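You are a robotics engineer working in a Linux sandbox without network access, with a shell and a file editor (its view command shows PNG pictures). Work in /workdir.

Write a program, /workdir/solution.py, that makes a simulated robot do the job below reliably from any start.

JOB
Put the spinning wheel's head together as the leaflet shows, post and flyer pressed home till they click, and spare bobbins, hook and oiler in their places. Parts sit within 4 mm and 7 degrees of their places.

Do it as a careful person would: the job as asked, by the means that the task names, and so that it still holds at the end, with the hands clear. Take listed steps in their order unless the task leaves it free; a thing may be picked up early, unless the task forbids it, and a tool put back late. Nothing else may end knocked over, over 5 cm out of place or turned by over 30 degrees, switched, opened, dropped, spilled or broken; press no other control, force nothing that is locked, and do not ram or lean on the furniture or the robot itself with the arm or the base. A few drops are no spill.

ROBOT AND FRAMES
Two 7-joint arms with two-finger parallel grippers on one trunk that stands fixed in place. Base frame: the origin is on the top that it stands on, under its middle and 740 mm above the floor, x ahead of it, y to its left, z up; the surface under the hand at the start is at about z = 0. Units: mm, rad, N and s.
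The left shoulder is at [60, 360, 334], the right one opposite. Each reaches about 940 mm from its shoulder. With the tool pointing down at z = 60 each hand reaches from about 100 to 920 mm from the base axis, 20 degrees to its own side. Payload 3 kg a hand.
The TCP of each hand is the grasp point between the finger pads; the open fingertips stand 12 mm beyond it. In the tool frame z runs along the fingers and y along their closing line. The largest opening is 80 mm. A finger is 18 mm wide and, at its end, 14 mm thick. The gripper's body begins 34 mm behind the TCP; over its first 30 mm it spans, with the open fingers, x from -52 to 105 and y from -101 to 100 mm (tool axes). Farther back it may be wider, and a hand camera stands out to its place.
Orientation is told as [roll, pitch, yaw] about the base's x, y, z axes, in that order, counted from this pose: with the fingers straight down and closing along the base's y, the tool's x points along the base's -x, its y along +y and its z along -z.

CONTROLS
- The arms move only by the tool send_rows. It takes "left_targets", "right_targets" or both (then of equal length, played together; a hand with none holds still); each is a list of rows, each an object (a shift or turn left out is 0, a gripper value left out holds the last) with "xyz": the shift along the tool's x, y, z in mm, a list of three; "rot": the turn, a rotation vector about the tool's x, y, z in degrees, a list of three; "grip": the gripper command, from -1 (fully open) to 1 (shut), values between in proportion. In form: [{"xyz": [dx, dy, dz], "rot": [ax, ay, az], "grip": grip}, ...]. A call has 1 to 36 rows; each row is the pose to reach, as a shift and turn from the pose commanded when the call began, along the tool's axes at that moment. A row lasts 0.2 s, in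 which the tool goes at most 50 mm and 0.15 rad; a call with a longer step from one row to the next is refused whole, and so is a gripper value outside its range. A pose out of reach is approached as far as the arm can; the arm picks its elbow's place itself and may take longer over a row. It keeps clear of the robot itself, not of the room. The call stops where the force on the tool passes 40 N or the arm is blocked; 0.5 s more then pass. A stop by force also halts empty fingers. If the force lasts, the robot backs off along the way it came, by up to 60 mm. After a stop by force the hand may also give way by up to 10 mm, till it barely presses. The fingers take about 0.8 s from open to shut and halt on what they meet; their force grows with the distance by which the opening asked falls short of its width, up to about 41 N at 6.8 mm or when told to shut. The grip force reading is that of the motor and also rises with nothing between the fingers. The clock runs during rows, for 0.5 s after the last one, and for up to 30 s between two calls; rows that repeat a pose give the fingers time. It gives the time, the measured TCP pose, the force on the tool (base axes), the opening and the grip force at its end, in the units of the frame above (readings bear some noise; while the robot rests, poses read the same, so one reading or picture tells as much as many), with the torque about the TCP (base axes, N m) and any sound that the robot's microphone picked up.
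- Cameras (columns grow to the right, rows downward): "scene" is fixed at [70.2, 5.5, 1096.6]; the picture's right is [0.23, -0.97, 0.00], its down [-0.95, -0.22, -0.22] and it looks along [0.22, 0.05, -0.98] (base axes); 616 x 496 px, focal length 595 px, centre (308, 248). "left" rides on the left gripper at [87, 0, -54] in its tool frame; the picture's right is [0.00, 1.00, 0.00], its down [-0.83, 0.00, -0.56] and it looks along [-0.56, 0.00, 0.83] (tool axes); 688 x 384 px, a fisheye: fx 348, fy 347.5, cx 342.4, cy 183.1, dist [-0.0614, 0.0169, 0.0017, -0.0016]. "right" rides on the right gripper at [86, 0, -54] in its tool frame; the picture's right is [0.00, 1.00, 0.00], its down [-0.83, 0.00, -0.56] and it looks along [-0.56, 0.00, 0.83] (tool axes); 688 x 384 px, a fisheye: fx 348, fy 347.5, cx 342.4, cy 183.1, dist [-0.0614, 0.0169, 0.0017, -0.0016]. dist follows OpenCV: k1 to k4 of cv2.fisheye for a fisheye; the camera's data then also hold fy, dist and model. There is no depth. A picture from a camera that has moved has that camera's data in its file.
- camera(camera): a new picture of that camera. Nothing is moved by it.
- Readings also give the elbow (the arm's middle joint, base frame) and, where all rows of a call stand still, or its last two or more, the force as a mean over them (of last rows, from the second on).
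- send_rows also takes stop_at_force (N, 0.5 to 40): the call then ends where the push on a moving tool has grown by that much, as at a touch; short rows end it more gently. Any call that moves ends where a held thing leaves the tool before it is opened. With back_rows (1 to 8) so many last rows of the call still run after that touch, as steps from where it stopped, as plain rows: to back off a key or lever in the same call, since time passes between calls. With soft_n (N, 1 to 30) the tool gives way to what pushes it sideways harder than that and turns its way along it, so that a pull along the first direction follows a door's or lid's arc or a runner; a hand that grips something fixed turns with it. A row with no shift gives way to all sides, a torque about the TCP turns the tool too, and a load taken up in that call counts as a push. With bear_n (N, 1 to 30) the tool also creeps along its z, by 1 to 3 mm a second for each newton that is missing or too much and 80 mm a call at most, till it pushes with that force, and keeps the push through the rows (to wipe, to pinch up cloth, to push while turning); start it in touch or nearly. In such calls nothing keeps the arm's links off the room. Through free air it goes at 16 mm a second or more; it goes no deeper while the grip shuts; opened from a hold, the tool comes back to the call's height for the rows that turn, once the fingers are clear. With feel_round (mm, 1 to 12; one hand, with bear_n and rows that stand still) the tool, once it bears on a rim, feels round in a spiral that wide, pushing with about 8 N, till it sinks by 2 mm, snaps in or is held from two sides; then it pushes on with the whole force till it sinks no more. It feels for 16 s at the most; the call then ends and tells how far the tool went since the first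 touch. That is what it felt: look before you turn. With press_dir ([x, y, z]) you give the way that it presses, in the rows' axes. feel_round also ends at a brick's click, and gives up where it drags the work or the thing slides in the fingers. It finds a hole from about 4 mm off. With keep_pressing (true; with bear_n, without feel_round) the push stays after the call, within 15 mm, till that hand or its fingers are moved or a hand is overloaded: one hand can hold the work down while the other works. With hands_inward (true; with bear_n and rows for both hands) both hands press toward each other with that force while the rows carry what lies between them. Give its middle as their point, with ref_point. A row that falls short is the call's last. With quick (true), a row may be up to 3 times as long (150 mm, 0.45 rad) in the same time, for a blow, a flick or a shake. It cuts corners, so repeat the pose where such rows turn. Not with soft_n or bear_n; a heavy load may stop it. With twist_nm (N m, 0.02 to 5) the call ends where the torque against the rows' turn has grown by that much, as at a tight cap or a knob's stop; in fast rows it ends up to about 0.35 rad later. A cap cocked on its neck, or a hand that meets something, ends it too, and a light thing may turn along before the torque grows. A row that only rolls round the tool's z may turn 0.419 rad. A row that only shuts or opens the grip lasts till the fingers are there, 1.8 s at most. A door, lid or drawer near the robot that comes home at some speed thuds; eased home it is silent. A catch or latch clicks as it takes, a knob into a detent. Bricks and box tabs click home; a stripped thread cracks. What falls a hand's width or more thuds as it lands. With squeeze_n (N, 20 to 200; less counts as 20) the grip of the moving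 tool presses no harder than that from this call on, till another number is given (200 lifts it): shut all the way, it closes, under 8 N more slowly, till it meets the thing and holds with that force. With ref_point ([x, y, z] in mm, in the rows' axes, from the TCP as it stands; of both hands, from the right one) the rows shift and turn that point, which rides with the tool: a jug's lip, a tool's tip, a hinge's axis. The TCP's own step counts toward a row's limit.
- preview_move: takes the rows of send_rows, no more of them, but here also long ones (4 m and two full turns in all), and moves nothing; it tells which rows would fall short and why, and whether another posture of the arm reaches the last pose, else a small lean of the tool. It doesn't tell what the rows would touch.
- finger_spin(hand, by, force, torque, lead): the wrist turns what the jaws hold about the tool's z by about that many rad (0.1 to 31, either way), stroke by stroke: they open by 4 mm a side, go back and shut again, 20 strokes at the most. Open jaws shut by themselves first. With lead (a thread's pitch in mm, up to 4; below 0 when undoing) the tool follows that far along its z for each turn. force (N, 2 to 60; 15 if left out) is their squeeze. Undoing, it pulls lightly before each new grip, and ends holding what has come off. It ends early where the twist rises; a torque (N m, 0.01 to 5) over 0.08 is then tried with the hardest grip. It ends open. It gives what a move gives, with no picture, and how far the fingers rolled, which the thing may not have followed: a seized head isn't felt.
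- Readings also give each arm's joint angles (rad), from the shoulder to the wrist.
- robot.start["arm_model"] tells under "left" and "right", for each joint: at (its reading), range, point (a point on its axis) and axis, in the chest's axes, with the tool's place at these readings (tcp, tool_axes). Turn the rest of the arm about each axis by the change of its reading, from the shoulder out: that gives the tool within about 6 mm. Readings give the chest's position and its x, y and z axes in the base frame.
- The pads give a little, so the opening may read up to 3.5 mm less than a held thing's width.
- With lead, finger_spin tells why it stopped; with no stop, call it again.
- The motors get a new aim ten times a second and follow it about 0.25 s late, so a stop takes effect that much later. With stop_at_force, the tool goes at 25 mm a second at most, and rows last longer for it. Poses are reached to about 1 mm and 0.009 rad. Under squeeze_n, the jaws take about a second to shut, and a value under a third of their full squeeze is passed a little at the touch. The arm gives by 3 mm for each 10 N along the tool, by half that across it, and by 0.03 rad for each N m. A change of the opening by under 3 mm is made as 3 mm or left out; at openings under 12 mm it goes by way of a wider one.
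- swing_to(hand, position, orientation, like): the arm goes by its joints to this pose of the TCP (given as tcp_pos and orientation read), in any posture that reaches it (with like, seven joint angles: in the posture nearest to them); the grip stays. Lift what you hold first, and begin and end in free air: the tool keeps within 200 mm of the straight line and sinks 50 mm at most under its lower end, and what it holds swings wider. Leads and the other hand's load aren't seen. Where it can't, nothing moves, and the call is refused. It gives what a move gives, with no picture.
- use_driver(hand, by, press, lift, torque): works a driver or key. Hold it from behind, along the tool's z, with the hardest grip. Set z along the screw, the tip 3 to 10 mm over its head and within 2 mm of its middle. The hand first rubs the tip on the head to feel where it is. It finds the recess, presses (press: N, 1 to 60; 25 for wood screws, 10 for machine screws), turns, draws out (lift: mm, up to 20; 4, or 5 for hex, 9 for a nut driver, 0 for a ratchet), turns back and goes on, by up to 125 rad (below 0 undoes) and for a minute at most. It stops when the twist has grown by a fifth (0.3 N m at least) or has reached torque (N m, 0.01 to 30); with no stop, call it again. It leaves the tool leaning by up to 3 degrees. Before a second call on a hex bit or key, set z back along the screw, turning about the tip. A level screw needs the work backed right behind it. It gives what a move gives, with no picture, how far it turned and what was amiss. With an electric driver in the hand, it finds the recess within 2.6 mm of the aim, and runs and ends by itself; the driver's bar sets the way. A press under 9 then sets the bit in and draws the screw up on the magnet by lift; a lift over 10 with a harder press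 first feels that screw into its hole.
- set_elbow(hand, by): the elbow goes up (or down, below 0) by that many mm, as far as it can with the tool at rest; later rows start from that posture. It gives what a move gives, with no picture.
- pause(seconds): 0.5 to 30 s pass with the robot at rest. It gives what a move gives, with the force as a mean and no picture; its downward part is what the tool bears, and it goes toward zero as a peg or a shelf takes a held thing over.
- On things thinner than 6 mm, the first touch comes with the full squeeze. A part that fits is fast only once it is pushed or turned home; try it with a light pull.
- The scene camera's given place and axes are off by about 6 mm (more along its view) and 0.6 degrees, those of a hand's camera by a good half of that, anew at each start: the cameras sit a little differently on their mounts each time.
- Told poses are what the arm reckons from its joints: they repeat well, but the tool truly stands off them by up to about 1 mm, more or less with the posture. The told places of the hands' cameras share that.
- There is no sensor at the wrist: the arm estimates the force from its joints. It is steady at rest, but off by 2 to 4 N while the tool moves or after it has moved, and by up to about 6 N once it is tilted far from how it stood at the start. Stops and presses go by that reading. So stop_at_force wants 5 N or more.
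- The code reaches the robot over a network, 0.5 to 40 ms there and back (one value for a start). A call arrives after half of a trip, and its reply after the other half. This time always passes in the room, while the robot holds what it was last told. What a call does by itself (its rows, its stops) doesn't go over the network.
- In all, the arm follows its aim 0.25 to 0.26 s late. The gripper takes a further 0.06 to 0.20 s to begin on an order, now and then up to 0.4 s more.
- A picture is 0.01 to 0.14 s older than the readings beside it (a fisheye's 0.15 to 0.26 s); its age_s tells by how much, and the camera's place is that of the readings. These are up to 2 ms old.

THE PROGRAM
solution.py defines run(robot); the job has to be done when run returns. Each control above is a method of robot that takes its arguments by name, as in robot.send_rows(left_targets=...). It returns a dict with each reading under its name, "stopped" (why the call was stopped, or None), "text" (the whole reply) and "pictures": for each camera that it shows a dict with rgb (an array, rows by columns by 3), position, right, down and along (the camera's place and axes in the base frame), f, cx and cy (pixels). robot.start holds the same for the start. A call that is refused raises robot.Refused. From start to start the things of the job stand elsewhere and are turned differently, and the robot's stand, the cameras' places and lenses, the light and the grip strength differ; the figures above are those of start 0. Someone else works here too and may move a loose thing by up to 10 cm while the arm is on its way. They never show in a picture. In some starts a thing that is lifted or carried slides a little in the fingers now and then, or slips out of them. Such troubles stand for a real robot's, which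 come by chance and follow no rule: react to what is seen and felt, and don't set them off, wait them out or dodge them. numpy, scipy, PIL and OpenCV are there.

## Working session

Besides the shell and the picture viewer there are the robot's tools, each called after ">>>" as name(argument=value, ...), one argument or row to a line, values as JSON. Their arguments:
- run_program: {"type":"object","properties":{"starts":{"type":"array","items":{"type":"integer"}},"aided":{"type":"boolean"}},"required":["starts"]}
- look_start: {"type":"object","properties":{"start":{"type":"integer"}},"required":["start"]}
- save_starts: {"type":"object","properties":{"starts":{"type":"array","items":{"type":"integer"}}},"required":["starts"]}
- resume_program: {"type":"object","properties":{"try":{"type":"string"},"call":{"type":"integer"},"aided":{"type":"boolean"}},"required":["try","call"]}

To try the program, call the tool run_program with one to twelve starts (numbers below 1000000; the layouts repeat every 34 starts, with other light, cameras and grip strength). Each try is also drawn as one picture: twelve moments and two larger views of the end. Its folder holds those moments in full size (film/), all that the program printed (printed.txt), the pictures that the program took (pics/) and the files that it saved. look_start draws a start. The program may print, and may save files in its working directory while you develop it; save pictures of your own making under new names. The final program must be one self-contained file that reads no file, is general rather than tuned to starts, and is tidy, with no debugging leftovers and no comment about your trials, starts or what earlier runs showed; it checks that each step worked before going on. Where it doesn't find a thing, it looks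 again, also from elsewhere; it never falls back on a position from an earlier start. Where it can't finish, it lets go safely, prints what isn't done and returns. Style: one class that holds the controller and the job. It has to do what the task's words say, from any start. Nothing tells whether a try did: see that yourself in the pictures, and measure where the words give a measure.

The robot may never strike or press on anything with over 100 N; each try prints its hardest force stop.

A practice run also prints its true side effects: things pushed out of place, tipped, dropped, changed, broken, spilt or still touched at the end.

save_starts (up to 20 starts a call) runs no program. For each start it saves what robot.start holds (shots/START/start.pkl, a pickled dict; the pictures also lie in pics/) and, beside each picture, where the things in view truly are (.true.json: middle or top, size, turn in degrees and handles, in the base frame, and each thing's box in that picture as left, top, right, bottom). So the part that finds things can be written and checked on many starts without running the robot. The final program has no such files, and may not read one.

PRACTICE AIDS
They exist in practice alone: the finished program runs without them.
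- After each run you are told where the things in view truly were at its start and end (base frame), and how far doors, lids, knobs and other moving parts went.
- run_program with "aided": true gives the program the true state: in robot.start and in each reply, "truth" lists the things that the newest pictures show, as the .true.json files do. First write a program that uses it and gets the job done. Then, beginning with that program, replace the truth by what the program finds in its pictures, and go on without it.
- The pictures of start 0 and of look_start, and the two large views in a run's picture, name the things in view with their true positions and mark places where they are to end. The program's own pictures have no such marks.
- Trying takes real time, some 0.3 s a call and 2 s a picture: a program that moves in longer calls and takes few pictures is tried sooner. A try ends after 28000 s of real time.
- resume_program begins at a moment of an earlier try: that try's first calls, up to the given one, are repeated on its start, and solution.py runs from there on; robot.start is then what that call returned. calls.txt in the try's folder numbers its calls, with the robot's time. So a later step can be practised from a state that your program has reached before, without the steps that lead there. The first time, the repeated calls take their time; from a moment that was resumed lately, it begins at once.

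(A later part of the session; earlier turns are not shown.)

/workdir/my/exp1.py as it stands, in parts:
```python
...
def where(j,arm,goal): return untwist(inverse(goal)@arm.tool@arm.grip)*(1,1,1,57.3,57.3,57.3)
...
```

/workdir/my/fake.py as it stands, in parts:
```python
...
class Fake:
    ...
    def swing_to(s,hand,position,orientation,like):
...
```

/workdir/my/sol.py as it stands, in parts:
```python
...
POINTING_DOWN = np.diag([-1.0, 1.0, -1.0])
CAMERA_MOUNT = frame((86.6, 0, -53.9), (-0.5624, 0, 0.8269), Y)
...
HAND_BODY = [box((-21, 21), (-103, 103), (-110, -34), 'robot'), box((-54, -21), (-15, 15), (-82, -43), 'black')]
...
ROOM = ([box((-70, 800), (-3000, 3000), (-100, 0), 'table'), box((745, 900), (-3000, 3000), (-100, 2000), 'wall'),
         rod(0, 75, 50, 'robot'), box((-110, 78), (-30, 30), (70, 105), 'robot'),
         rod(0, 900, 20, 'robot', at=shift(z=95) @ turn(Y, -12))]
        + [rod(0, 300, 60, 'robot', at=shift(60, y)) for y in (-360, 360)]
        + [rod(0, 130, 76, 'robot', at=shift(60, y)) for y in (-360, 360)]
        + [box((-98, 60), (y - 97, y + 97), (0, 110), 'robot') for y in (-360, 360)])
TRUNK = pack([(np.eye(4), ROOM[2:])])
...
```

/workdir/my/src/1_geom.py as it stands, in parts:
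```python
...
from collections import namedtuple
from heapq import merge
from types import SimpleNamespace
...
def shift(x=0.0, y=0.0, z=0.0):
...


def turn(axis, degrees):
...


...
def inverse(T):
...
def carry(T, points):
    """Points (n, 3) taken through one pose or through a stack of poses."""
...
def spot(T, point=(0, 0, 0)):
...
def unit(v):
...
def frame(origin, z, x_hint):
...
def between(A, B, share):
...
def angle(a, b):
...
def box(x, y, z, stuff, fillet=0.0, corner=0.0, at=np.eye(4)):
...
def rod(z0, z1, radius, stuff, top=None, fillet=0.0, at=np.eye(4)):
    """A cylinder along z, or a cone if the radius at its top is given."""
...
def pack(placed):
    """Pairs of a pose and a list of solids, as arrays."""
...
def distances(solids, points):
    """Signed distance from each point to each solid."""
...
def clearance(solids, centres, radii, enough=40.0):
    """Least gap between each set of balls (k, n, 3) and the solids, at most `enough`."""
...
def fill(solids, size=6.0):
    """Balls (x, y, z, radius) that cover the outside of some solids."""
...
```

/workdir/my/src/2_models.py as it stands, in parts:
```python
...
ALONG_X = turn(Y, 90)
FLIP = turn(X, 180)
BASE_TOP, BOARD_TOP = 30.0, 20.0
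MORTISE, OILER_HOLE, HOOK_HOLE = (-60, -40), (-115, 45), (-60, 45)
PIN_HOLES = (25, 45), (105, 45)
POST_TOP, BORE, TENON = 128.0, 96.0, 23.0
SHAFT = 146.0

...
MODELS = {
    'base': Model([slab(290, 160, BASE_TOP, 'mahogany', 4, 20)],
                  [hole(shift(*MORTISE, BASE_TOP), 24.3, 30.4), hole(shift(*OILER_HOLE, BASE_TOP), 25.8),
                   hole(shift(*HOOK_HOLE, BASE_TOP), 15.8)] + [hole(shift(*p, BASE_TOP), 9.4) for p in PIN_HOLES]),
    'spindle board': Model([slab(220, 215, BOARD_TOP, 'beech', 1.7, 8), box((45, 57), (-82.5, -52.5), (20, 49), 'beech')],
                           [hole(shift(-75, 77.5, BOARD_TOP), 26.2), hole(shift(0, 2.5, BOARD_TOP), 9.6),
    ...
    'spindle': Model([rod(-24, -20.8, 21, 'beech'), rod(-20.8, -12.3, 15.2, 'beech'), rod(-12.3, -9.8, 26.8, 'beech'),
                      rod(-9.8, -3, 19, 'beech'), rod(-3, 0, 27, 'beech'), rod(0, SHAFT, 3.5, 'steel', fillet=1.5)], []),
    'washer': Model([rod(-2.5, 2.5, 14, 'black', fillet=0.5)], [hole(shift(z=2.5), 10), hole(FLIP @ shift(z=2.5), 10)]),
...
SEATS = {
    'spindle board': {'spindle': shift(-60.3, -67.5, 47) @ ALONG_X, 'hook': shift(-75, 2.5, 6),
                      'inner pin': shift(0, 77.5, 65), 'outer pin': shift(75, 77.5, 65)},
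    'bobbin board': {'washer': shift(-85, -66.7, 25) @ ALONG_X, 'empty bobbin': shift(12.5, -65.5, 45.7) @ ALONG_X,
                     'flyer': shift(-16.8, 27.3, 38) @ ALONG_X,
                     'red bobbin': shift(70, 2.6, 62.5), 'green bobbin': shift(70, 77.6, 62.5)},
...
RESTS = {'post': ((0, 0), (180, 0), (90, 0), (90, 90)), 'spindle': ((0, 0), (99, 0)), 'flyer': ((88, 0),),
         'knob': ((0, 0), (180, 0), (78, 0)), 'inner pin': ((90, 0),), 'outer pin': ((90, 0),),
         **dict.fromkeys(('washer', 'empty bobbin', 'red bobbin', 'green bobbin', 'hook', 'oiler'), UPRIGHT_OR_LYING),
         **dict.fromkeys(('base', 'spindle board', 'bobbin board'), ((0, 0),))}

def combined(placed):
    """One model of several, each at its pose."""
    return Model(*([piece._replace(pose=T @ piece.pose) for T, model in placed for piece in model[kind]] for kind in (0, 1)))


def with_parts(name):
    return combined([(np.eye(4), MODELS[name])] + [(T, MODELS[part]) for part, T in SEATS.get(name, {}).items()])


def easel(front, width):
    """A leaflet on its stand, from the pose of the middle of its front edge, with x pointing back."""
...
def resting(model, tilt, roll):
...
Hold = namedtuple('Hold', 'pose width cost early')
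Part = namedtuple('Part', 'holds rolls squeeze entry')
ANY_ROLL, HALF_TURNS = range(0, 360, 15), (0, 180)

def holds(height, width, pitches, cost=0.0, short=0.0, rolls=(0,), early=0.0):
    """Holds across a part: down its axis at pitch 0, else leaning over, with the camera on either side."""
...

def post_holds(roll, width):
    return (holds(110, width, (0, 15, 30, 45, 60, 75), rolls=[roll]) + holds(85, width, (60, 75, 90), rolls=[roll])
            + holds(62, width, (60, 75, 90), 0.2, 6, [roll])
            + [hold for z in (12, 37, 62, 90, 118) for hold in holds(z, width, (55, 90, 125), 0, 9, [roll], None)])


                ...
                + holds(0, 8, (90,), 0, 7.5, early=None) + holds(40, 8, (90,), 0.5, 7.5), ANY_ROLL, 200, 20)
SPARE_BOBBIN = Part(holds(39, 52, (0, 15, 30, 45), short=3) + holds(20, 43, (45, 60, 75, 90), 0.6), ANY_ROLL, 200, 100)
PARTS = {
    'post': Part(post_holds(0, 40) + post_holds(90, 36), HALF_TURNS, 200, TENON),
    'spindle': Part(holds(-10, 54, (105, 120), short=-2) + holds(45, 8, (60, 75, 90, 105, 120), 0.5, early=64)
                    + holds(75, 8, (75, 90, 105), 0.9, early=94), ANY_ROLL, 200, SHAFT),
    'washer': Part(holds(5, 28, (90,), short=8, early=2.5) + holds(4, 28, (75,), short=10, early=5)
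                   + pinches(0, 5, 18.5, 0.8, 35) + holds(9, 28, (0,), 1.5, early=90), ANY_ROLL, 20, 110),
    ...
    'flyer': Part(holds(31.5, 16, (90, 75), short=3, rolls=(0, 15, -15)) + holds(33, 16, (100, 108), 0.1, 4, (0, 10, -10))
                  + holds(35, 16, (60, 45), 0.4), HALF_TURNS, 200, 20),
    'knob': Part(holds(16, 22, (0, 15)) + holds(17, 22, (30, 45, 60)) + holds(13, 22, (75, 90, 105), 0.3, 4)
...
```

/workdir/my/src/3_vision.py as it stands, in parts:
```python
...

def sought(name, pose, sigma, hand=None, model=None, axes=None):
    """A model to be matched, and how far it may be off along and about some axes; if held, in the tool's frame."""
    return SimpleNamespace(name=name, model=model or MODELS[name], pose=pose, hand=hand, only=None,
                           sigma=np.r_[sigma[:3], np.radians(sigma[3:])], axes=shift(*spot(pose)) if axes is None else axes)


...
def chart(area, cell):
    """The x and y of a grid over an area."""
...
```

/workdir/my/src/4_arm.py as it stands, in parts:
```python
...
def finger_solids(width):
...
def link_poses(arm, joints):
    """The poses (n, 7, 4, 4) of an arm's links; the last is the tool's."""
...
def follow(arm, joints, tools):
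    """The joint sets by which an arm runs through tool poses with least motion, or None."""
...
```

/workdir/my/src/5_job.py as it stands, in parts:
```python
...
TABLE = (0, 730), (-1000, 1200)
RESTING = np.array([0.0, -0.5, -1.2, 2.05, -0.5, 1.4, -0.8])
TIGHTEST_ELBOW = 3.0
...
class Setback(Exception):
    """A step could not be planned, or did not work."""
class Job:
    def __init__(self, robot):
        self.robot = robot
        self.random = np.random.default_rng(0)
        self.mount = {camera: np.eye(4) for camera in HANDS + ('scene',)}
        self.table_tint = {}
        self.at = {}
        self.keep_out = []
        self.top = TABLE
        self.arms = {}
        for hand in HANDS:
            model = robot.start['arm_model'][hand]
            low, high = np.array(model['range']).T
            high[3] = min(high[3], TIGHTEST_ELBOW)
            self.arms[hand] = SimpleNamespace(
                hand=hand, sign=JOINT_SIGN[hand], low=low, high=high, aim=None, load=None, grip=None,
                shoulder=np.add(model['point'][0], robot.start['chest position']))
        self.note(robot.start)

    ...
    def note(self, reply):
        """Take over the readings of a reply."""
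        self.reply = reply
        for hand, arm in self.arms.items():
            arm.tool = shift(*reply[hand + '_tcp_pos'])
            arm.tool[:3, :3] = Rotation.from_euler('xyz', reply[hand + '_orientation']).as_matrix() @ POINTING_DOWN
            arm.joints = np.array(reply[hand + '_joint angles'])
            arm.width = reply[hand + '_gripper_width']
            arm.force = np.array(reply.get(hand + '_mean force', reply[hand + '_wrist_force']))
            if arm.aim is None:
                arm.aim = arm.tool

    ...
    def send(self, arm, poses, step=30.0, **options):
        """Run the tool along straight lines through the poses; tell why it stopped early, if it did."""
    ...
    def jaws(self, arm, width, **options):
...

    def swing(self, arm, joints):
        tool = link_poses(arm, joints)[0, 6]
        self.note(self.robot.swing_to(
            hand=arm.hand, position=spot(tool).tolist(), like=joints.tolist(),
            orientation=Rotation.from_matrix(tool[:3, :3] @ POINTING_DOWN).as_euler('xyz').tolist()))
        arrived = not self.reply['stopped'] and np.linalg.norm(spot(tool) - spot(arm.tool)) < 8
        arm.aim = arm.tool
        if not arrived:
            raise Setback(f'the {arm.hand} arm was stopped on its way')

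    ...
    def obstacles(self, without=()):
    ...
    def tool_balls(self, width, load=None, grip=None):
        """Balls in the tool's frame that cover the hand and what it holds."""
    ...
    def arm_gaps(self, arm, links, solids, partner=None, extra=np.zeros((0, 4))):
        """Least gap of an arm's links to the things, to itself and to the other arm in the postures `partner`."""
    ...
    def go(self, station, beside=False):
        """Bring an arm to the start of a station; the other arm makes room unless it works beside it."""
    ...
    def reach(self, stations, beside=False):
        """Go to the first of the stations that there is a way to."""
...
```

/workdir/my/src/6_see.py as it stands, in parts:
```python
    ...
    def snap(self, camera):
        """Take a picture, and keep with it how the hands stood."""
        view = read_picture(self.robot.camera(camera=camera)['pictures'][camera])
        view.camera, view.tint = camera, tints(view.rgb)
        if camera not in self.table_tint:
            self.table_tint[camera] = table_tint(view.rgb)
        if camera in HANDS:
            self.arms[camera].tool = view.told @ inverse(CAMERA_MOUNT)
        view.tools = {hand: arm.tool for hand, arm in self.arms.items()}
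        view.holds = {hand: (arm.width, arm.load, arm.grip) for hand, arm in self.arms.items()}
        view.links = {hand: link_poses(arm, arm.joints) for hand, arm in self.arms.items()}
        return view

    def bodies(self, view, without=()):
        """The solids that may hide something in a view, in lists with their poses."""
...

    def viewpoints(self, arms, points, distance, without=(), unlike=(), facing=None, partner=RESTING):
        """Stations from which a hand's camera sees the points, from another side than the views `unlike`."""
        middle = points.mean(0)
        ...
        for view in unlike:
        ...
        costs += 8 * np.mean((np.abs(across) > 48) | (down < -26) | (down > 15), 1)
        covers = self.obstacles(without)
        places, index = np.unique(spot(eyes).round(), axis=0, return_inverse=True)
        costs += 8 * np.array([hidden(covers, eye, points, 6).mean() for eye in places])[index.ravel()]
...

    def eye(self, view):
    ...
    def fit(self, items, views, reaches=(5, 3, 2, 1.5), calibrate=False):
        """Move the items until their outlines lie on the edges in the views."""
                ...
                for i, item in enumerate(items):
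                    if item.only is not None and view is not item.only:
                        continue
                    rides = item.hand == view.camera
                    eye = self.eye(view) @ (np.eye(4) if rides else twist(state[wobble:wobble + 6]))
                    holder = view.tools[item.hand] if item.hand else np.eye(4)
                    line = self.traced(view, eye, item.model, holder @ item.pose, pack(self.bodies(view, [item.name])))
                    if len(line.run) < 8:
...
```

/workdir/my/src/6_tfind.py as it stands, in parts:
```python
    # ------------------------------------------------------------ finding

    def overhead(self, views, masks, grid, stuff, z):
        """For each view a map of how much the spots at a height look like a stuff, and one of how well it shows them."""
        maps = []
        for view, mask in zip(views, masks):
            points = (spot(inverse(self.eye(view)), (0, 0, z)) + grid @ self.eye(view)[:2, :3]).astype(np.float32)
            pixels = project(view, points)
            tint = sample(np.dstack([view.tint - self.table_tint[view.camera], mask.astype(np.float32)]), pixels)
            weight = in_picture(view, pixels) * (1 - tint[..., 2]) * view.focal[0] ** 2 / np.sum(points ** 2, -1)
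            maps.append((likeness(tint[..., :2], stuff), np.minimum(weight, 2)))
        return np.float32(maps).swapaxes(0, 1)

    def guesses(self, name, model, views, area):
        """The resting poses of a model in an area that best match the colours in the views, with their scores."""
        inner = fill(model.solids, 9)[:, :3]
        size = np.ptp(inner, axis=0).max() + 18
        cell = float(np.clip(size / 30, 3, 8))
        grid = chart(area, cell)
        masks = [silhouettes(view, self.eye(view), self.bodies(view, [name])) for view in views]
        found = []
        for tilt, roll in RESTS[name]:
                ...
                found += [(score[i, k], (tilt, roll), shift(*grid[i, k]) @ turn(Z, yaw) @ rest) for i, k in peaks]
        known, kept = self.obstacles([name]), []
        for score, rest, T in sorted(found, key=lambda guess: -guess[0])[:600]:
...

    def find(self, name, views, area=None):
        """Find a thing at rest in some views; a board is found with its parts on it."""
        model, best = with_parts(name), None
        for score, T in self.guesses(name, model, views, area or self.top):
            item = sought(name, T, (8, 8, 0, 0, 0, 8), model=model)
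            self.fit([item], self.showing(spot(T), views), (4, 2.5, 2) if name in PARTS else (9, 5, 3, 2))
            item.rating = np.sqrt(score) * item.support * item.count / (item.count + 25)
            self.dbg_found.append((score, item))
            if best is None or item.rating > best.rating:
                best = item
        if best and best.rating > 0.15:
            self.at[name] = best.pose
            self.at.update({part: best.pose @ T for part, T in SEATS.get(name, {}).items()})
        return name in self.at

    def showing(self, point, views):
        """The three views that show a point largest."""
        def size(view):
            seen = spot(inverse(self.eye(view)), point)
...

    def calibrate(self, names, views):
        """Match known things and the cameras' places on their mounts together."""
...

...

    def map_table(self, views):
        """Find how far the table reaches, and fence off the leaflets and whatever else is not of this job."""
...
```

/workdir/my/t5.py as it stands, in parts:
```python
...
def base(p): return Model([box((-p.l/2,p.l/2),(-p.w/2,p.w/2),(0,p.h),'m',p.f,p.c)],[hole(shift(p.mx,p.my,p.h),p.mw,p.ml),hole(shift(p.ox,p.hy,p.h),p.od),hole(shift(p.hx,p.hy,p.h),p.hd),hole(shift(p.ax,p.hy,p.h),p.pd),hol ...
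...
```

```bash
cd /workdir/my; python3 - <<'E'
def sub(p,*pairs):
    s=open(p).read()
    for a,b in pairs:
        assert a in s,(p,a); s=s.replace(a,b)
    open(p,'w').write(s)
sub('src/2_models.py',
 ("rod(0, SHAFT, 3.5, 'steel', fillet=1.5)","rod(0, SHAFT, 4, 'steel', fillet=1.5)"),
 ('''def with_parts(name):
    return combined([(np.eye(4), MODELS[name])] + [(T, MODELS[part]) for part, T in SEATS.get(name, {}).items()])


''',''),
 ("Part = namedtuple('Part', 'holds rolls squeeze entry')\nANY_ROLL, HALF_TURNS = range(0, 360, 15), (0, 180)",
  "# A part looks the same after any of its `turns`; its tip meets the way in `entry` mm before it is home.\nPart = namedtuple('Part', 'holds turns squeeze entry')\nANY_ROLL = np.array([turn(Z, roll) for roll in range(0, 360, 15)])\nHALF_TURNS = ANY_ROLL[::12]\nREVERSIBLE = 'washer', 'empty bobbin', 'red bobbin', 'green bobbin', 'inner pin', 'outer pin'\nTHREADED = 'washer', 'empty bobbin', 'flyer'"),
 ("ANY_ROLL, 200, 100)","ANY_ROLL, 200, 98)"),("HALF_TURNS, 200, 20)","HALF_TURNS, 200, 16)"),
 ("+ holds(35, 16, (60, 45), 0.4)","+ holds(35, 16, (60, 45), 0.4) + holds(31.5, 16, (90,), 0.5, 5.5)"),
 ('''def combined(placed):''','''# Where the parts belong on the base.
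POST = shift(*MORTISE, BASE_TOP)
AXLE = POST @ shift(-18, 0, BORE) @ ALONG_X
PLACES = {'post': POST, 'spindle': AXLE, 'washer': AXLE @ shift(z=38.5), 'empty bobbin': AXLE @ shift(z=83.5),
          'flyer': AXLE @ shift(z=130), 'knob': POST @ shift(z=POST_TOP),
          'inner pin': shift(*PIN_HOLES[0], 69), 'outer pin': shift(*PIN_HOLES[1], 69),
          'red bobbin': shift(*PIN_HOLES[0], 72.5), 'green bobbin': shift(*PIN_HOLES[1], 72.5),
          'oiler': shift(*OILER_HOLE, 10), 'hook': shift(*HOOK_HOLE, 10)}


def short_of(name, mm):
    """The shift that takes a part back along its way in."""
    return shift(z=-mm if name == 'spindle' else mm)


def combined(placed):'''))
sub('src/3_vision.py',
 ('''def sought(name, pose, sigma, hand=None, model=None, axes=None):
    """A model to be matched, and how far it may be off along and about some axes; if held, in the tool's frame."""
    return SimpleNamespace(name=name, model=model or MODELS[name], pose=pose, hand=hand, only=None,
                           sigma=np.r_[sigma[:3], np.radians(sigma[3:])], axes=shift(*spot(pose)) if axes is None else axes)
''','''def sought(names, model, pose, sigma, axes, hand=None):
    """A model to be matched, and how many mm and degrees it may be off along some axes; if held, in the tool's frame."""
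    return SimpleNamespace(names=names, model=model, pose=pose, hand=hand, axes=axes, sigma=np.r_[sigma[:3], np.radians(sigma[3:])])
'''))
sub('src/6_see.py',
 ('''                    if item.only is not None and view is not item.only:
                        continue
''',''),("pack(self.bodies(view, [item.name]))","pack(self.bodies(view, item.names))"),
 ("            self.arms[camera].tool = view.told @ inverse(CAMERA_MOUNT)\n","            self.arms[camera].tool = view.told @ inverse(CAMERA_MOUNT)\n"))
sub('src/5_job.py',
 ("        self.at = {}\n","        self.at = {}\n        self.on = {}\n        self.clicked = False\n"),
 ("aim=None, load=None, grip=None,","aim=None, load=None, hold=None, grip=None, way_out=[],"),
 ("        self.reply = reply\n","        self.reply = reply\n        self.clicked |= any(sound in str(reply.get('heard')) for sound in ('snap', 'click'))\n"),
 ('''    def swing(self, arm, joints):
        tool = link_poses(arm, joints)[0, 6]
        self.note(self.robot.swing_to(
            hand=arm.hand, position=spot(tool).tolist(), like=joints.tolist(),
            orientation=Rotation.from_matrix(tool[:3, :3] @ POINTING_DOWN).as_euler('xyz').tolist()))
        arrived = not self.reply['stopped'] and np.linalg.norm(spot(tool) - spot(arm.tool)) < 8
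        arm.aim = arm.tool
        if not arrived:
''','''    def swing(self, arm, joints, halvings=2):
        """Go to a posture by the joints; a refused swing is tried in halves."""
        tool = link_poses(arm, joints)[0, 6]
        try:
            self.note(self.robot.swing_to(
                hand=arm.hand, position=spot(tool).tolist(), like=joints.tolist(),
                orientation=Rotation.from_matrix(tool[:3, :3] @ POINTING_DOWN).as_euler('xyz').tolist()))
        except self.robot.Refused:
            if not halvings:
                raise
            self.swing(arm, (arm.joints + joints) / 2, halvings - 1)
            self.swing(arm, joints, halvings - 1)
        arm.aim = arm.tool
        if self.reply['stopped'] or np.linalg.norm(spot(tool) - spot(arm.tool)) > 8:
'''))
s=open('src/6_tfind.py').read()
a=s.index("    def find(self"); b=s.index("    def showing(")
s=s[:a]+'''    def find(self, name, views, area=None):
        """Find a thing at rest in some views, together with what it carries; tell how well it matched."""
        model, best = self.model_of(name), None
        for score, T in self.guesses(name, model, views, area or self.top):
            item = sought(self.group(name), model, T, (8, 8, 0, 0, 0, 8), shift(*spot(T)))
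            shown = self.showing(spot(T), views)
            blur = 6 * shown[-1].focal[0] / np.linalg.norm(spot(shown[-1].told) - spot(T)) * (1 if name in PARTS else 2)
            self.fit([item], shown, np.geomspace(max(blur, 3), 1.8, 4))
            item.rating = np.sqrt(score) * item.support * item.count / (item.count + 25)
            self.dbg_found.append((score, item))
            if best is None or item.rating > best.rating:
                best = item
        if best is None or best.rating < 0.15:
            return 0.0
        self.move(name, best.pose)
        return best.rating

'''+s[b:]
a=s.index("    def calibrate("); b=s.index("    def map_table(")
s=s[:a]+'''    def calibrate(self, views):
        """Match the large things and the cameras' places on their mounts together."""
        names = ['base', *SEATS, 'red bobbin', 'green bobbin']
        items = [sought([name], MODELS[name], self.at[name], (15, 15, 0, 0, 0, 3), shift(*spot(self.at[name]))) for name in names]
        self.fit(items, views, (12, 8, 5, 3, 2, 1.5), calibrate=True)
        for name, item in zip(names[:3], items):
            self.move(name, item.pose)

'''+s[b:]
s=s.replace("self.bodies(view, [name])","self.bodies(view, self.group(name))").replace("self.obstacles([name]), []","self.obstacles(self.group(name)), []")
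s=s.replace('''    # ------------------------------------------------------------ finding
''','''    # ------------------------------------------------------------ finding

    def group(self, name):
        return [name] + [part for part, (carrier, _) in self.on.items() if carrier == name]

    def model_of(self, name):
        """The model of a thing with all that it carries."""
        return combined([(np.eye(4), MODELS[name])] + [(self.on[part][1], MODELS[part]) for part in self.group(name)[1:]])

    def move(self, name, pose):
        """Note a new pose of a thing, and with it those of the parts that it carries."""
        self.at[name] = pose
        self.at.update({part: pose @ self.on[part][1] for part in self.group(name)[1:]})

    def forget(self, name):
        for thing in self.group(name):
            self.at.pop(thing, None)

    def points_of(self, name):
        return carry(self.at[name], fill(MODELS[name].solids, 30)[:, :3])
''')
s+='''
    def sweep(self, second=False):
        """Views from high above all along the table; a second sweep takes them from other places."""
        views = []
        for hand, y, roll in SWEEP:
            arm = self.arms[hand]
            options = [(ahead, up, more) for ahead in (0, 40, 80) for up in (0, 50) for more in (0, 20, -20)]
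            tools = np.array([frame((330 + ahead + 50 * second, y + 120 * second, 470 + up), -Z, Y) @ turn(Z, roll + more)
                              for ahead, up, more in options]) @ inverse(CAMERA_MOUNT)
            costs = np.abs(options) @ (1 / 40, 1 / 50, 1 / 10)
            with suppress(Setback):
                if not arm.load:
                    self.reach(self.stations(arm, tools[:, None], costs, self.tool_balls(arm.width), self.obstacles(), 20))
                    views.append(self.snap(hand))
        return views + [self.snap('scene')]

    def look(self, points, distance, unlike=(), arms=None, without=(), facing=None):
        """A view of some points from a free hand."""
        arms = arms or [arm for arm in self.arms.values() if not arm.load]
        return self.snap(self.reach(self.viewpoints(arms, points, distance, without, unlike, facing)).arm.hand)

    def survey(self):
        """Find all things, and learn how the cameras sit."""
        self.on = {part: (board, T) for board, seats in SEATS.items() for part, T in seats.items()}
        self.keep_out = [box((0, 800), (-2000, 2000), (0, 170), 'other'), box((470, 800), (-2000, 2000), (0, 280), 'other')]
        views, unknown = [], self.keep_out
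        for second in (False, True):
            self.keep_out = unknown
            views += self.sweep(second)
            self.keep_out = []
            if all([name in self.at or self.find(name, views) for name in ('base', *SEATS)]):
                break
        else:
            raise Setback('the base or a board is not to be seen')
        self.calibrate(views)
        self.map_table(views)
        loose = [name for name in PARTS if name not in self.on]
        for name in loose:
            self.find(name, views)
        for hand, board in (('right', 'bobbin board'), ('left', 'spindle board')):
            close = []
            for name in ('base', board, 'base'):
                with suppress(Setback):
                    close.append(self.look(self.points_of(name), 250, close, [self.arms[hand]], self.group(name)))
            views += close
        self.calibrate(views)
        self.map_table(views)
        for name in loose:
            self.locate(name, views)

    def locate(self, name, views=()):
        """Find a thing and make sure of it from close by, going on to further views until it is found."""
        last = spot(self.at[name]) if name in self.at else self.lost_at
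        self.on.pop(name, None)
        self.forget(name)
        views = list(views)
        for attempt in range(4):
            if attempt == 0 and not views:
                with suppress(Setback):
                    views.append(self.look(last * (1, 1, 0) + 110 * np.array([X, Y, -X, -Y]), 400))
            elif attempt > 1:
                views += self.sweep(attempt > 2)
            if views and self.find(name, views):
                points, close = self.points_of(name), []
                for _ in range(2):
                    with suppress(Setback):
                        close.append(self.look(points, 200 if name in PARTS else 300, close, without=self.group(name)))
                    if not close or self.find(name, close, around(points, 30)) > SURE:
                        return
                views += close
                self.forget(name)
        raise Setback(f'the {name} is not to be found')
'''
open('src/6_tfind.py','w').write(s)
sub('src/1_geom.py',("from heapq import merge","from contextlib import suppress\nfrom heapq import merge\nfrom itertools import islice"))
sub('src/5_job.py',("RESTING = ","SWEEP = (('left', 700, 180), ('left', 350, 180), ('left', 100, 0), ('left', 520, 0),\n         ('right', -420, 180), ('right', -60, 180), ('right', -250, 0))\nSURE = 0.3\nRESTING = "),
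 ("        self.clicked = False\n","        self.clicked = False\n        self.lost_at = np.array([350.0, 0, 0])\n"))
s=open('src/3_vision.py').read()
s+='''

def around(points, margin):
    """The area about some points."""
    return tuple(zip(points.min(0)[:2] - margin - 20, points.max(0)[:2] + margin + 20))
'''
open('src/3_vision.py','w').write(s)
E
cat > src/7_handle.py <<'E'
    # ------------------------------------------------------------ planning

    def place_of(self, name):
        return self.at['base'] @ PLACES[name]

    def tilt_costs(self, tools):
        tilt = angle(tools[:, :3, 2], -Z)
        return np.where(tilt < 100, (tilt / 70) ** 2, np.inf)

    def pick_stations(self, arm, name, hold):
        """Stations from which a part can be taken with a hold; the fourth pose of their paths grips it."""
        turns = PARTS[name].turns
        tools = self.at[name] @ (np.vstack([turns, FLIP @ turns]) if name in REVERSIBLE else turns) @ hold.pose
        paths = np.stack([tools @ shift(z=-back) for back in (55, 35, 15, 0)] + [shift(z=45) @ tools], 1)
        return self.stations(arm, paths, self.tilt_costs(tools), self.tool_balls(opening(hold)), self.obstacles(), 0.3)

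    def place_stations(self, arm, name, hold):
        """Stations from which a part can be put in its place; at the fifth pose of their paths it is let go."""
        places = self.place_of(name) @ PARTS[name].turns
        tools = [places @ short_of(name, mm) @ hold.pose for mm in np.linspace(PARTS[name].entry + 15, hold.early, 5)]
        paths = np.stack(tools + [tools[-1] @ shift(z=-away) for away in (20, 50)], 1)
        return self.stations(arm, paths, self.tilt_costs(paths[:, 0]), self.tool_balls(hold.width + 8), self.obstacles([name]), 0.3)

    def push_stations(self, arm, face, way, without, partner=RESTING):
        """Stations from which shut fingertips push the middle of a face `way` mm along its z."""
        tips = np.vstack([ANY_ROLL @ turn(Y, side * tilt) @ shift(9 * side, 0, -12) for tilt in (10, 30, 50, 70, 85) for side in (1, -1)])
        paths = np.stack([shift(z=45) @ face @ shift(z=-20) @ tips] + [face @ shift(z=z) @ tips for z in np.linspace(-20, way, 4)], 1)
        return self.stations(arm, paths, 0.3 * self.tilt_costs(paths[:, 0]), self.tool_balls(0), self.obstacles(without), 3, partner)

    def whorl_stations(self, arm, partner=RESTING):
        """Stations from which a hand pushes the spindle home and keeps it there."""
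        out = max(-spot(inverse(self.place_of('spindle')) @ self.at['spindle'])[2], 0)
        return self.push_stations(arm, self.place_of('spindle') @ shift(z=-WHORL - out), out, ['spindle'], partner)

    def backings(self, station):
        """Stations from which the other hand backs the spindle while a part is threaded on from this one."""
        return self.whorl_stations(self.other(station.arm), follow(station.arm, station.joints, station.path)[[0, 4, 6]])

    def placings(self, name, grasps):
        """For grasps (cost, arm, hold), the ways to put a part in its place, the best first."""
        found = [(cost + station.cost, hold, station) for cost, arm, hold in grasps if hold.early is not None
                 for station in islice(self.place_stations(arm, name, hold), 4 if name in THREADED else 2)]
        unbacked = []
        for _, hold, station in sorted(found, key=lambda way: way[0])[:40]:
            if name not in THREADED or next(self.backings(station), None):
                yield hold, station
            elif name != 'flyer':
                unbacked.append((hold, station))
        yield from unbacked

    def grasps(self, name):
        """The hands and holds that can take a part, each with its cost."""
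        picks = [(next(self.pick_stations(arm, name, hold), None), hold) for arm in self.arms.values() for hold in PARTS[name].holds]
        return [(pick.cost + hold.cost, pick.arm, hold) for pick, hold in picks if pick]

    def fitting_grasps(self, name):
        """Some hands and holds with which a part can be put in its place, wherever it lies now."""
        grasps = [(hold.cost, arm, hold) for arm in self.arms.values() for hold in PARTS[name].holds]
        return list({(station.arm.hand, id(hold)): (station.arm, hold)
                     for hold, station in islice(self.placings(name, grasps), 16)}.values())

    def free_poses(self, name):
        """Poses in which a part can rest on bare table with room about it, in no order."""
        grid = chart(((200, 620), (max(self.top[1][0] + 100, -600), self.top[1][1] - 100)), 20).reshape(-1, 2)
        others = pack([(np.eye(4), ROOM[1:] + self.keep_out)] + [(T, MODELS[n].solids) for n, T in self.at.items() if n != name])
        room = np.minimum(distances(others, np.c_[grid, np.full(len(grid), 15)]).min(1), 90)
        spots = grid[room > 0.7 * room.max()]
        for _ in range(400):
            tilt, roll = RESTS[name][self.random.integers(len(RESTS[name]))]
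            T = shift(*self.random.choice(spots)) @ turn(Z, self.random.uniform(0, 360)) @ resting(MODELS[name], tilt, roll)
            balls = fill(MODELS[name].solids)
            steady = tilt in STEADY.get(name, (tilt,))
            if steady and clearance(others, carry(T[None], balls[:, :3]), balls[:, 3])[0] > 15:
                yield T

    def detour(self, name, grasps, wanted):
        """A grasp and a resting pose by way of which a part can be taken anew with one of the wanted grasps."""
        before = self.at.get(name)
        try:
            for T in islice(self.free_poses(name), 80):
                self.at[name] = T
                if not wanted or any(next(self.pick_stations(arm, name, hold), None) for arm, hold in wanted):
                    for _, arm, hold in sorted(grasps, key=lambda grasp: grasp[0])[:12]:
                        if next(self.pick_stations(arm, name, hold), None):
                            return arm, hold, T
        finally:
            self.forget(name)
            if before is not None:
                self.at[name] = before
        raise Setback(f'there is nowhere to set the {name} down')

    def better_base(self, name):
        """A pose near by to which the base can slide, and in which a part can be put in its place."""
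        now, balls = self.at['base'], fill(MODELS['base'].solids, 9)
        others = pack([(np.eye(4), ROOM[1:] + self.keep_out)]
                      + [(T, MODELS[n].solids) for n, T in self.at.items() if n not in self.group('base')])
        snug = min(clearance(others, carry(now[None], balls[:, :3]), balls[:, 3])[0] - 1, 6)
        poses = [shift(*way) @ self.first_base @ turn(Z, yaw) for far in (20, 40) for yaw in (0, 11, -11, 22, -22)
                 for way in far * ANY_ROLL[::3, :3, 0]]
        try:
            for T in sorted(poses, key=lambda T: -distances(TRUNK, spot(T @ PLACES[name])[None]).min()):
                slide = np.array([between(now, T, share) for share in (0.25, 0.5, 0.75, 1)])
                if clearance(others, carry(slide, balls[:, :3]), balls[:, 3]).min() > snug:
                    self.move('base', T)
                    if self.fitting_grasps(name):
                        return T
        finally:
            self.move('base', now)
        raise Setback(f'no hand can bring the {name} to its place')
E
cat > src/8_do.py <<'E'
    # ------------------------------------------------------------ taking and setting down

    def refit(self, name, views, reaches=(10, 6, 3.5, 2, 1.5), held=None):
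        """Match a thing that stands on the table anew, with all that it carries, and with what an arm holds."""
        items = [sought(self.group(name), self.model_of(name), self.at[name], (4, 4, 0.3, 0.1, 0.1, 2), shift(*spot(self.at[name])))]
        if held:
            items.append(sought([held.load], MODELS[held.load], held.grip, (2, 0.3, 2, 0.4, 2.5, 0.4), np.eye(4), held.hand))
        self.fit(items, views, reaches)
        if items[0].count > 60 and items[0].support < SEEN:
            return False
        self.move(name, items[0].pose)
        if held and items[1].support > SEEN:
            held.grip = items[1].pose
        return True

    def recheck(self, name, view):
        """Match a part anew from close by; tell whether it is there."""
        if name in self.on and not self.refit(self.on[name][0], [view]):
            return False
        item = sought([name], MODELS[name], self.at[name], (3, 3, 0.5, 0.7, 0.7, 3), shift(*spot(self.at[name])))
        self.fit([item], [view], (4, 2.5, 1.5) if name in self.on else (9, 6, 3.5, 2, 1.5))
        if item.support > SEEN:
            self.at[name] = item.pose
        return item.support > SEEN

    def take(self, arm, name, hold):
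        self.jaws(arm, opening(hold))
        path, before = self.reach(self.pick_stations(arm, name, hold)).path, self.at[name]
        if not self.recheck(name, self.snap(arm.hand)):
            self.locate(self.on[name][0] if name in self.on else name)
            raise Setback(f'the {name} had moved')
        path = self.at[name] @ inverse(before) @ path
        arm.aim, arm.way_out = arm.tool, [path[0]]
        self.send(arm, path[1:3])
        arm.aim = arm.tool
        self.send(arm, [path[3]], stop_at_force=10)
        if np.linalg.norm(spot(arm.tool) - spot(path[3])) > 3:
            raise Setback(f'the fingers met something beside the {name}')
        self.jaws(arm, 0, squeeze_n=PARTS[name].squeeze)
        if not -4 < arm.width - hold.width < 2:
            self.jaws(arm, opening(hold))
            raise Setback(f'the fingers did not close on the {name}')
        miss = spot(inverse(arm.tool) @ path[3])
        arm.load, arm.hold, arm.grip = name, hold, shift(miss[0], 0, miss[2]) @ inverse(hold.pose)
        self.on.pop(name, None)
        self.forget(name)
        arm.way_out = [path[4]]
        self.withdraw(arm)

    def withdraw(self, arm):
        way, arm.way_out = arm.way_out, []
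        if way and self.send(arm, way):
            raise Setback(f'the {arm.hand} hand was stopped as it drew back')

    def let_go(self, arm, clear):
        name, arm.load = arm.load, None
        self.jaws(arm, min(arm.hold.width + clear, 80))
        self.at[name] = arm.tool @ arm.grip
        arm.way_out = [arm.aim @ shift(z=-50)]

    def set_down(self, arm, pose):
        """Put what a hand holds down to rest in a pose."""
        name, self.at[arm.load] = arm.load, pose
        stations = list(islice(self.pick_stations(arm, name, arm.hold), 4))
        self.forget(name)
        path = self.reach(station._replace(path=station.path[[4, 3]], joints=follow(arm, station.joints, station.path)[4])
                          for station in stations).path
        arm.way_out = [path[0]]
        self.send(arm, [shift(z=8) @ path[1]])
        self.send(arm, [shift(z=-1.5) @ path[1]], step=2, stop_at_force=6)
        self.let_go(arm, 14)
        self.withdraw(arm)
        self.at[name] = path[1] @ inverse(arm.hold.pose)

    def slide_base(self, pose):
        """Draw the base by its post to another pose."""
        change, ways = pose @ inverse(self.at['base']), []
        for hold in [hold for hold in PARTS['post'].holds if hold.early == 0]:
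            tools = self.at['post'] @ HALF_TURNS @ hold.pose
            paths = np.stack([tools @ shift(z=-55), tools @ shift(z=-20), tools], 1)
            for arm in self.arms.values():
                for station in self.stations(arm, paths, self.tilt_costs(tools), self.tool_balls(opening(hold)), self.obstacles(), 0.3):
                    way = follow(arm, station.joints, np.vstack([station.path, change @ station.path[::-1]]))
                    if way is not None and self.arm_gaps(arm, link_poses(arm, way), self.obstacles(self.group('base')), RESTING).min() > 5:
                        ways.append((station.cost, hold, station))
        for _, hold, station in sorted(ways, key=lambda way: way[0])[:4]:
            arm = station.arm
            self.jaws(arm, opening(hold))
            if self.go(station):
                self.send(arm, station.path[1:])
                self.jaws(arm, 0, squeeze_n=200)
                self.send(arm, [change @ station.path[2]], step=6, stop_at_force=20)
                self.move('base', arm.tool @ inverse(station.path[2]) @ self.at['base'])
                self.jaws(arm, opening(hold))
                self.send(arm, [arm.aim @ shift(z=-55)])
                self.refit('base', [self.snap(arm.hand)])
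                return
        raise Setback('no hand can draw the base')

    def fetch(self, name):
        """Get a part into a hand in such a way that it can be put in its place."""
        for _ in range(3):
            if name not in self.at:
                self.locate(name)
            grasps = self.grasps(name)
            if not grasps:
                raise Setback(f'no hand can take the {name}')
            for hold, station in islice(self.placings(name, grasps), 1):
                self.take(station.arm, name, hold)
                return station.arm
            wanted = self.fitting_grasps(name)
            if wanted:
                arm, hold, pose = self.detour(name, grasps, wanted)
                self.take(arm, name, hold)
                self.set_down(arm, pose)
            else:
                self.slide_base(self.better_base(name))
        raise Setback(f'there is no way to bring the {name} to its place')

    # ------------------------------------------------------------ putting in place

    def back_spindle(self, stations, beside):
        """Push the spindle home with shut fingertips and leave them there."""
        station = self.reach(stations, beside)
        arm = station.arm
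        self.jaws(arm, 0)
        arm.way_out = [station.path[1], station.path[0]]
        self.send(arm, [station.path[1]])
        self.send(arm, [station.path[-1] @ np.eye(4)], step=6)
        self.on['spindle'] = 'base', PLACES['spindle']
        self.move('base', self.at['base'])

    def observe(self, arm, point):
        """A view of a point from the other hand and from the side, or no view."""
        other = self.other(arm)
        side = unit(arm.tool[:3, 1] * np.sign(arm.tool[:3, 1] @ (other.shoulder - point)) + 0.8 * Z)
        with suppress(Setback):
            if not other.way_out:
                points = point + 20 * np.array([X, Y, Z, -X, -Y, -Z])
                self.reach(self.viewpoints([other], points, 230, facing=side, partner=arm.joints, beside=arm), beside=True)
                return [self.snap(other.hand)]
        return []

    def enter(self, arm, roll, offsets):
        """Feel a held part's tip into its hole or onto its pin; give the offset at which it went, or None."""
        name, entry = arm.load, PARTS[arm.load].entry
        for offset in offsets:
            goal = self.place_of(name) @ roll @ shift(*offset)
            before, within = (goal @ short_of(name, mm) @ inverse(arm.grip) for mm in (entry + 4, entry - 8))
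            self.send(arm, [before])
            self.send(arm, [within], step=2, stop_at_force=7)
            went = np.linalg.norm(spot(arm.tool) - spot(within)) < 3
            if went and name in ('spindle', *THREADED):
                mouth = self.place_of(name)
                self.refit('base', [self.snap(arm.hand)], (12, 7, 3.5, 2))
                went = abs(spot(inverse(mouth) @ self.place_of(name))[2]) < 3
            if went:
                return goal
            self.send(arm, [before])
        return None

    def press_home(self, arm, way, most):
        """Push on in short steps until the part clicks, then take the push off again."""
        start = arm.aim
        for depth in np.arange(1.5, 20, 1.5):
            if self.clicked or -arm.force @ way > most or self.send(arm, [shift(*depth * way) @ start]):
                break
        if not self.clicked:
            raise Setback(f'the {arm.load} did not click')

    def put(self, arm):
        """Bring the part in a hand to its place and let it go there."""
        name, hold, other = arm.load, arm.hold, self.other(arm)
        station = self.reach(station for _, station in self.placings(name, [(0, arm, hold)]))
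        roll = PARTS[name].turns[station.index]
        if name in THREADED:
            try:
                self.back_spindle(self.backings(station), True)
            except Setback:
                if name == 'flyer':
                    raise
        self.clicked, goal = False, None
        for attempt, offsets in enumerate(PROBES):
            views = self.observe(arm, spot(self.place_of(name))) if attempt == 1 else []
            if not self.refit('base', views + [self.snap(arm.hand)], held=arm):
                self.withdraw(other)
                self.locate('base')
                raise Setback('the base had moved')
            arm.aim, arm.way_out = arm.tool, [station.path[0]]
            goal = self.enter(arm, roll, offsets)
            if goal is not None:
                break
            self.withdraw(arm)
        else:
            raise Setback(f'the {name} did not find its way in')
        way = -short_of(name, 1)[2, 3] * goal[:3, 2]
        end = goal @ short_of(name, hold.early) @ inverse(arm.grip)
        beyond = 0 if hold.early or name in ('spindle', *THREADED) else 3
        self.send(arm, [shift(*beyond * way) @ end], step=4, stop_at_force=9)
        if name in ('post', 'flyer'):
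            self.press_home(arm, way, 34 if name == 'post' else 28)
        elif (spot(end) - spot(arm.tool)) @ way > 4:
            raise Setback(f'the {name} stuck on its way in')
        if beyond or name == 'flyer':
            self.send(arm, [shift(*-way * max(-arm.force @ way, 0) * 0.3) @ arm.aim if beyond else end])
        self.withdraw(other)
        self.let_go(arm, 8)
        self.withdraw(arm)
        self.on[name] = 'base', PLACES[name] @ short_of(name, hold.early * (name == 'spindle'))
        self.move('base', self.at['base'])

    def in_place(self, name, views):
        """Whether some views show a part in its place."""
        self.refit('base', views)
        item = sought([name], MODELS[name], self.at[name], (0.5, 0.5, 3, 1, 1, 0.1), self.at[name])
        self.fit([item], views, (5, 3, 2, 1.5))
        return item.support > SEEN and abs(spot(inverse(self.at[name]) @ item.pose)[2]) < 4

    def mount(self, name):
        arm = next((arm for arm in self.arms.values() if arm.load == name), None) or self.fetch(name)
        self.put(arm)
        self.in_place(name, [self.snap(arm.hand)])
        if name == 'spindle':
            self.back_spindle(merge(*(self.whorl_stations(arm) for arm in self.arms.values()), key=lambda s: s.cost), False)
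            for arm in self.arms.values():
                self.withdraw(arm)
E
python3 - <<'E'
def sub(p,*pairs):
    s=open(p).read()
    for a,b in pairs:
        assert a in s,(p,a); s=s.replace(a,b)
    open(p,'w').write(s)
sub('/workdir/my/src/2_models.py',("SHAFT = 146.0","SHAFT, WHORL = 146.0, 24.0"),("def post_holds(","def opening(hold):\n    return min(hold.width + 14, 80)\n\n\ndef post_holds("),
 ("\n\n# Where the parts belong","\n# The tilts at which a part is set down, so that it neither rolls nor topples.\nSTEADY = {'post': (90,), 'knob': (180,), 'oiler': (0,), 'hook': (90,), 'spindle': (0,), 'washer': (0,),\n          **dict.fromkeys(('empty bobbin', 'red bobbin', 'green bobbin'), (0,))}\n\n# Where the parts belong"))
sub('/workdir/my/src/5_job.py',("SURE = 0.3\n","SEEN, SURE = 0.3, 0.3\nPROBES = [[(0, 0)], [(0, 0)], 1.3 * ANY_ROLL[::4, :2, 0], 2.6 * ANY_ROLL[::2, :2, 0]]\n"))
sub('/workdir/my/src/6_see.py',("facing=None, partner=RESTING):","facing=None, partner=RESTING, beside=None):"),
 ("        covers = self.obstacles(without)\n","        covers = self.obstacles(without) if beside is None else pack([(beside.tool, HAND_BODY + finger_solids(beside.width))])\n"))
E
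./build.sh; python3 -c "import sol"
```

```text
(no output)
```

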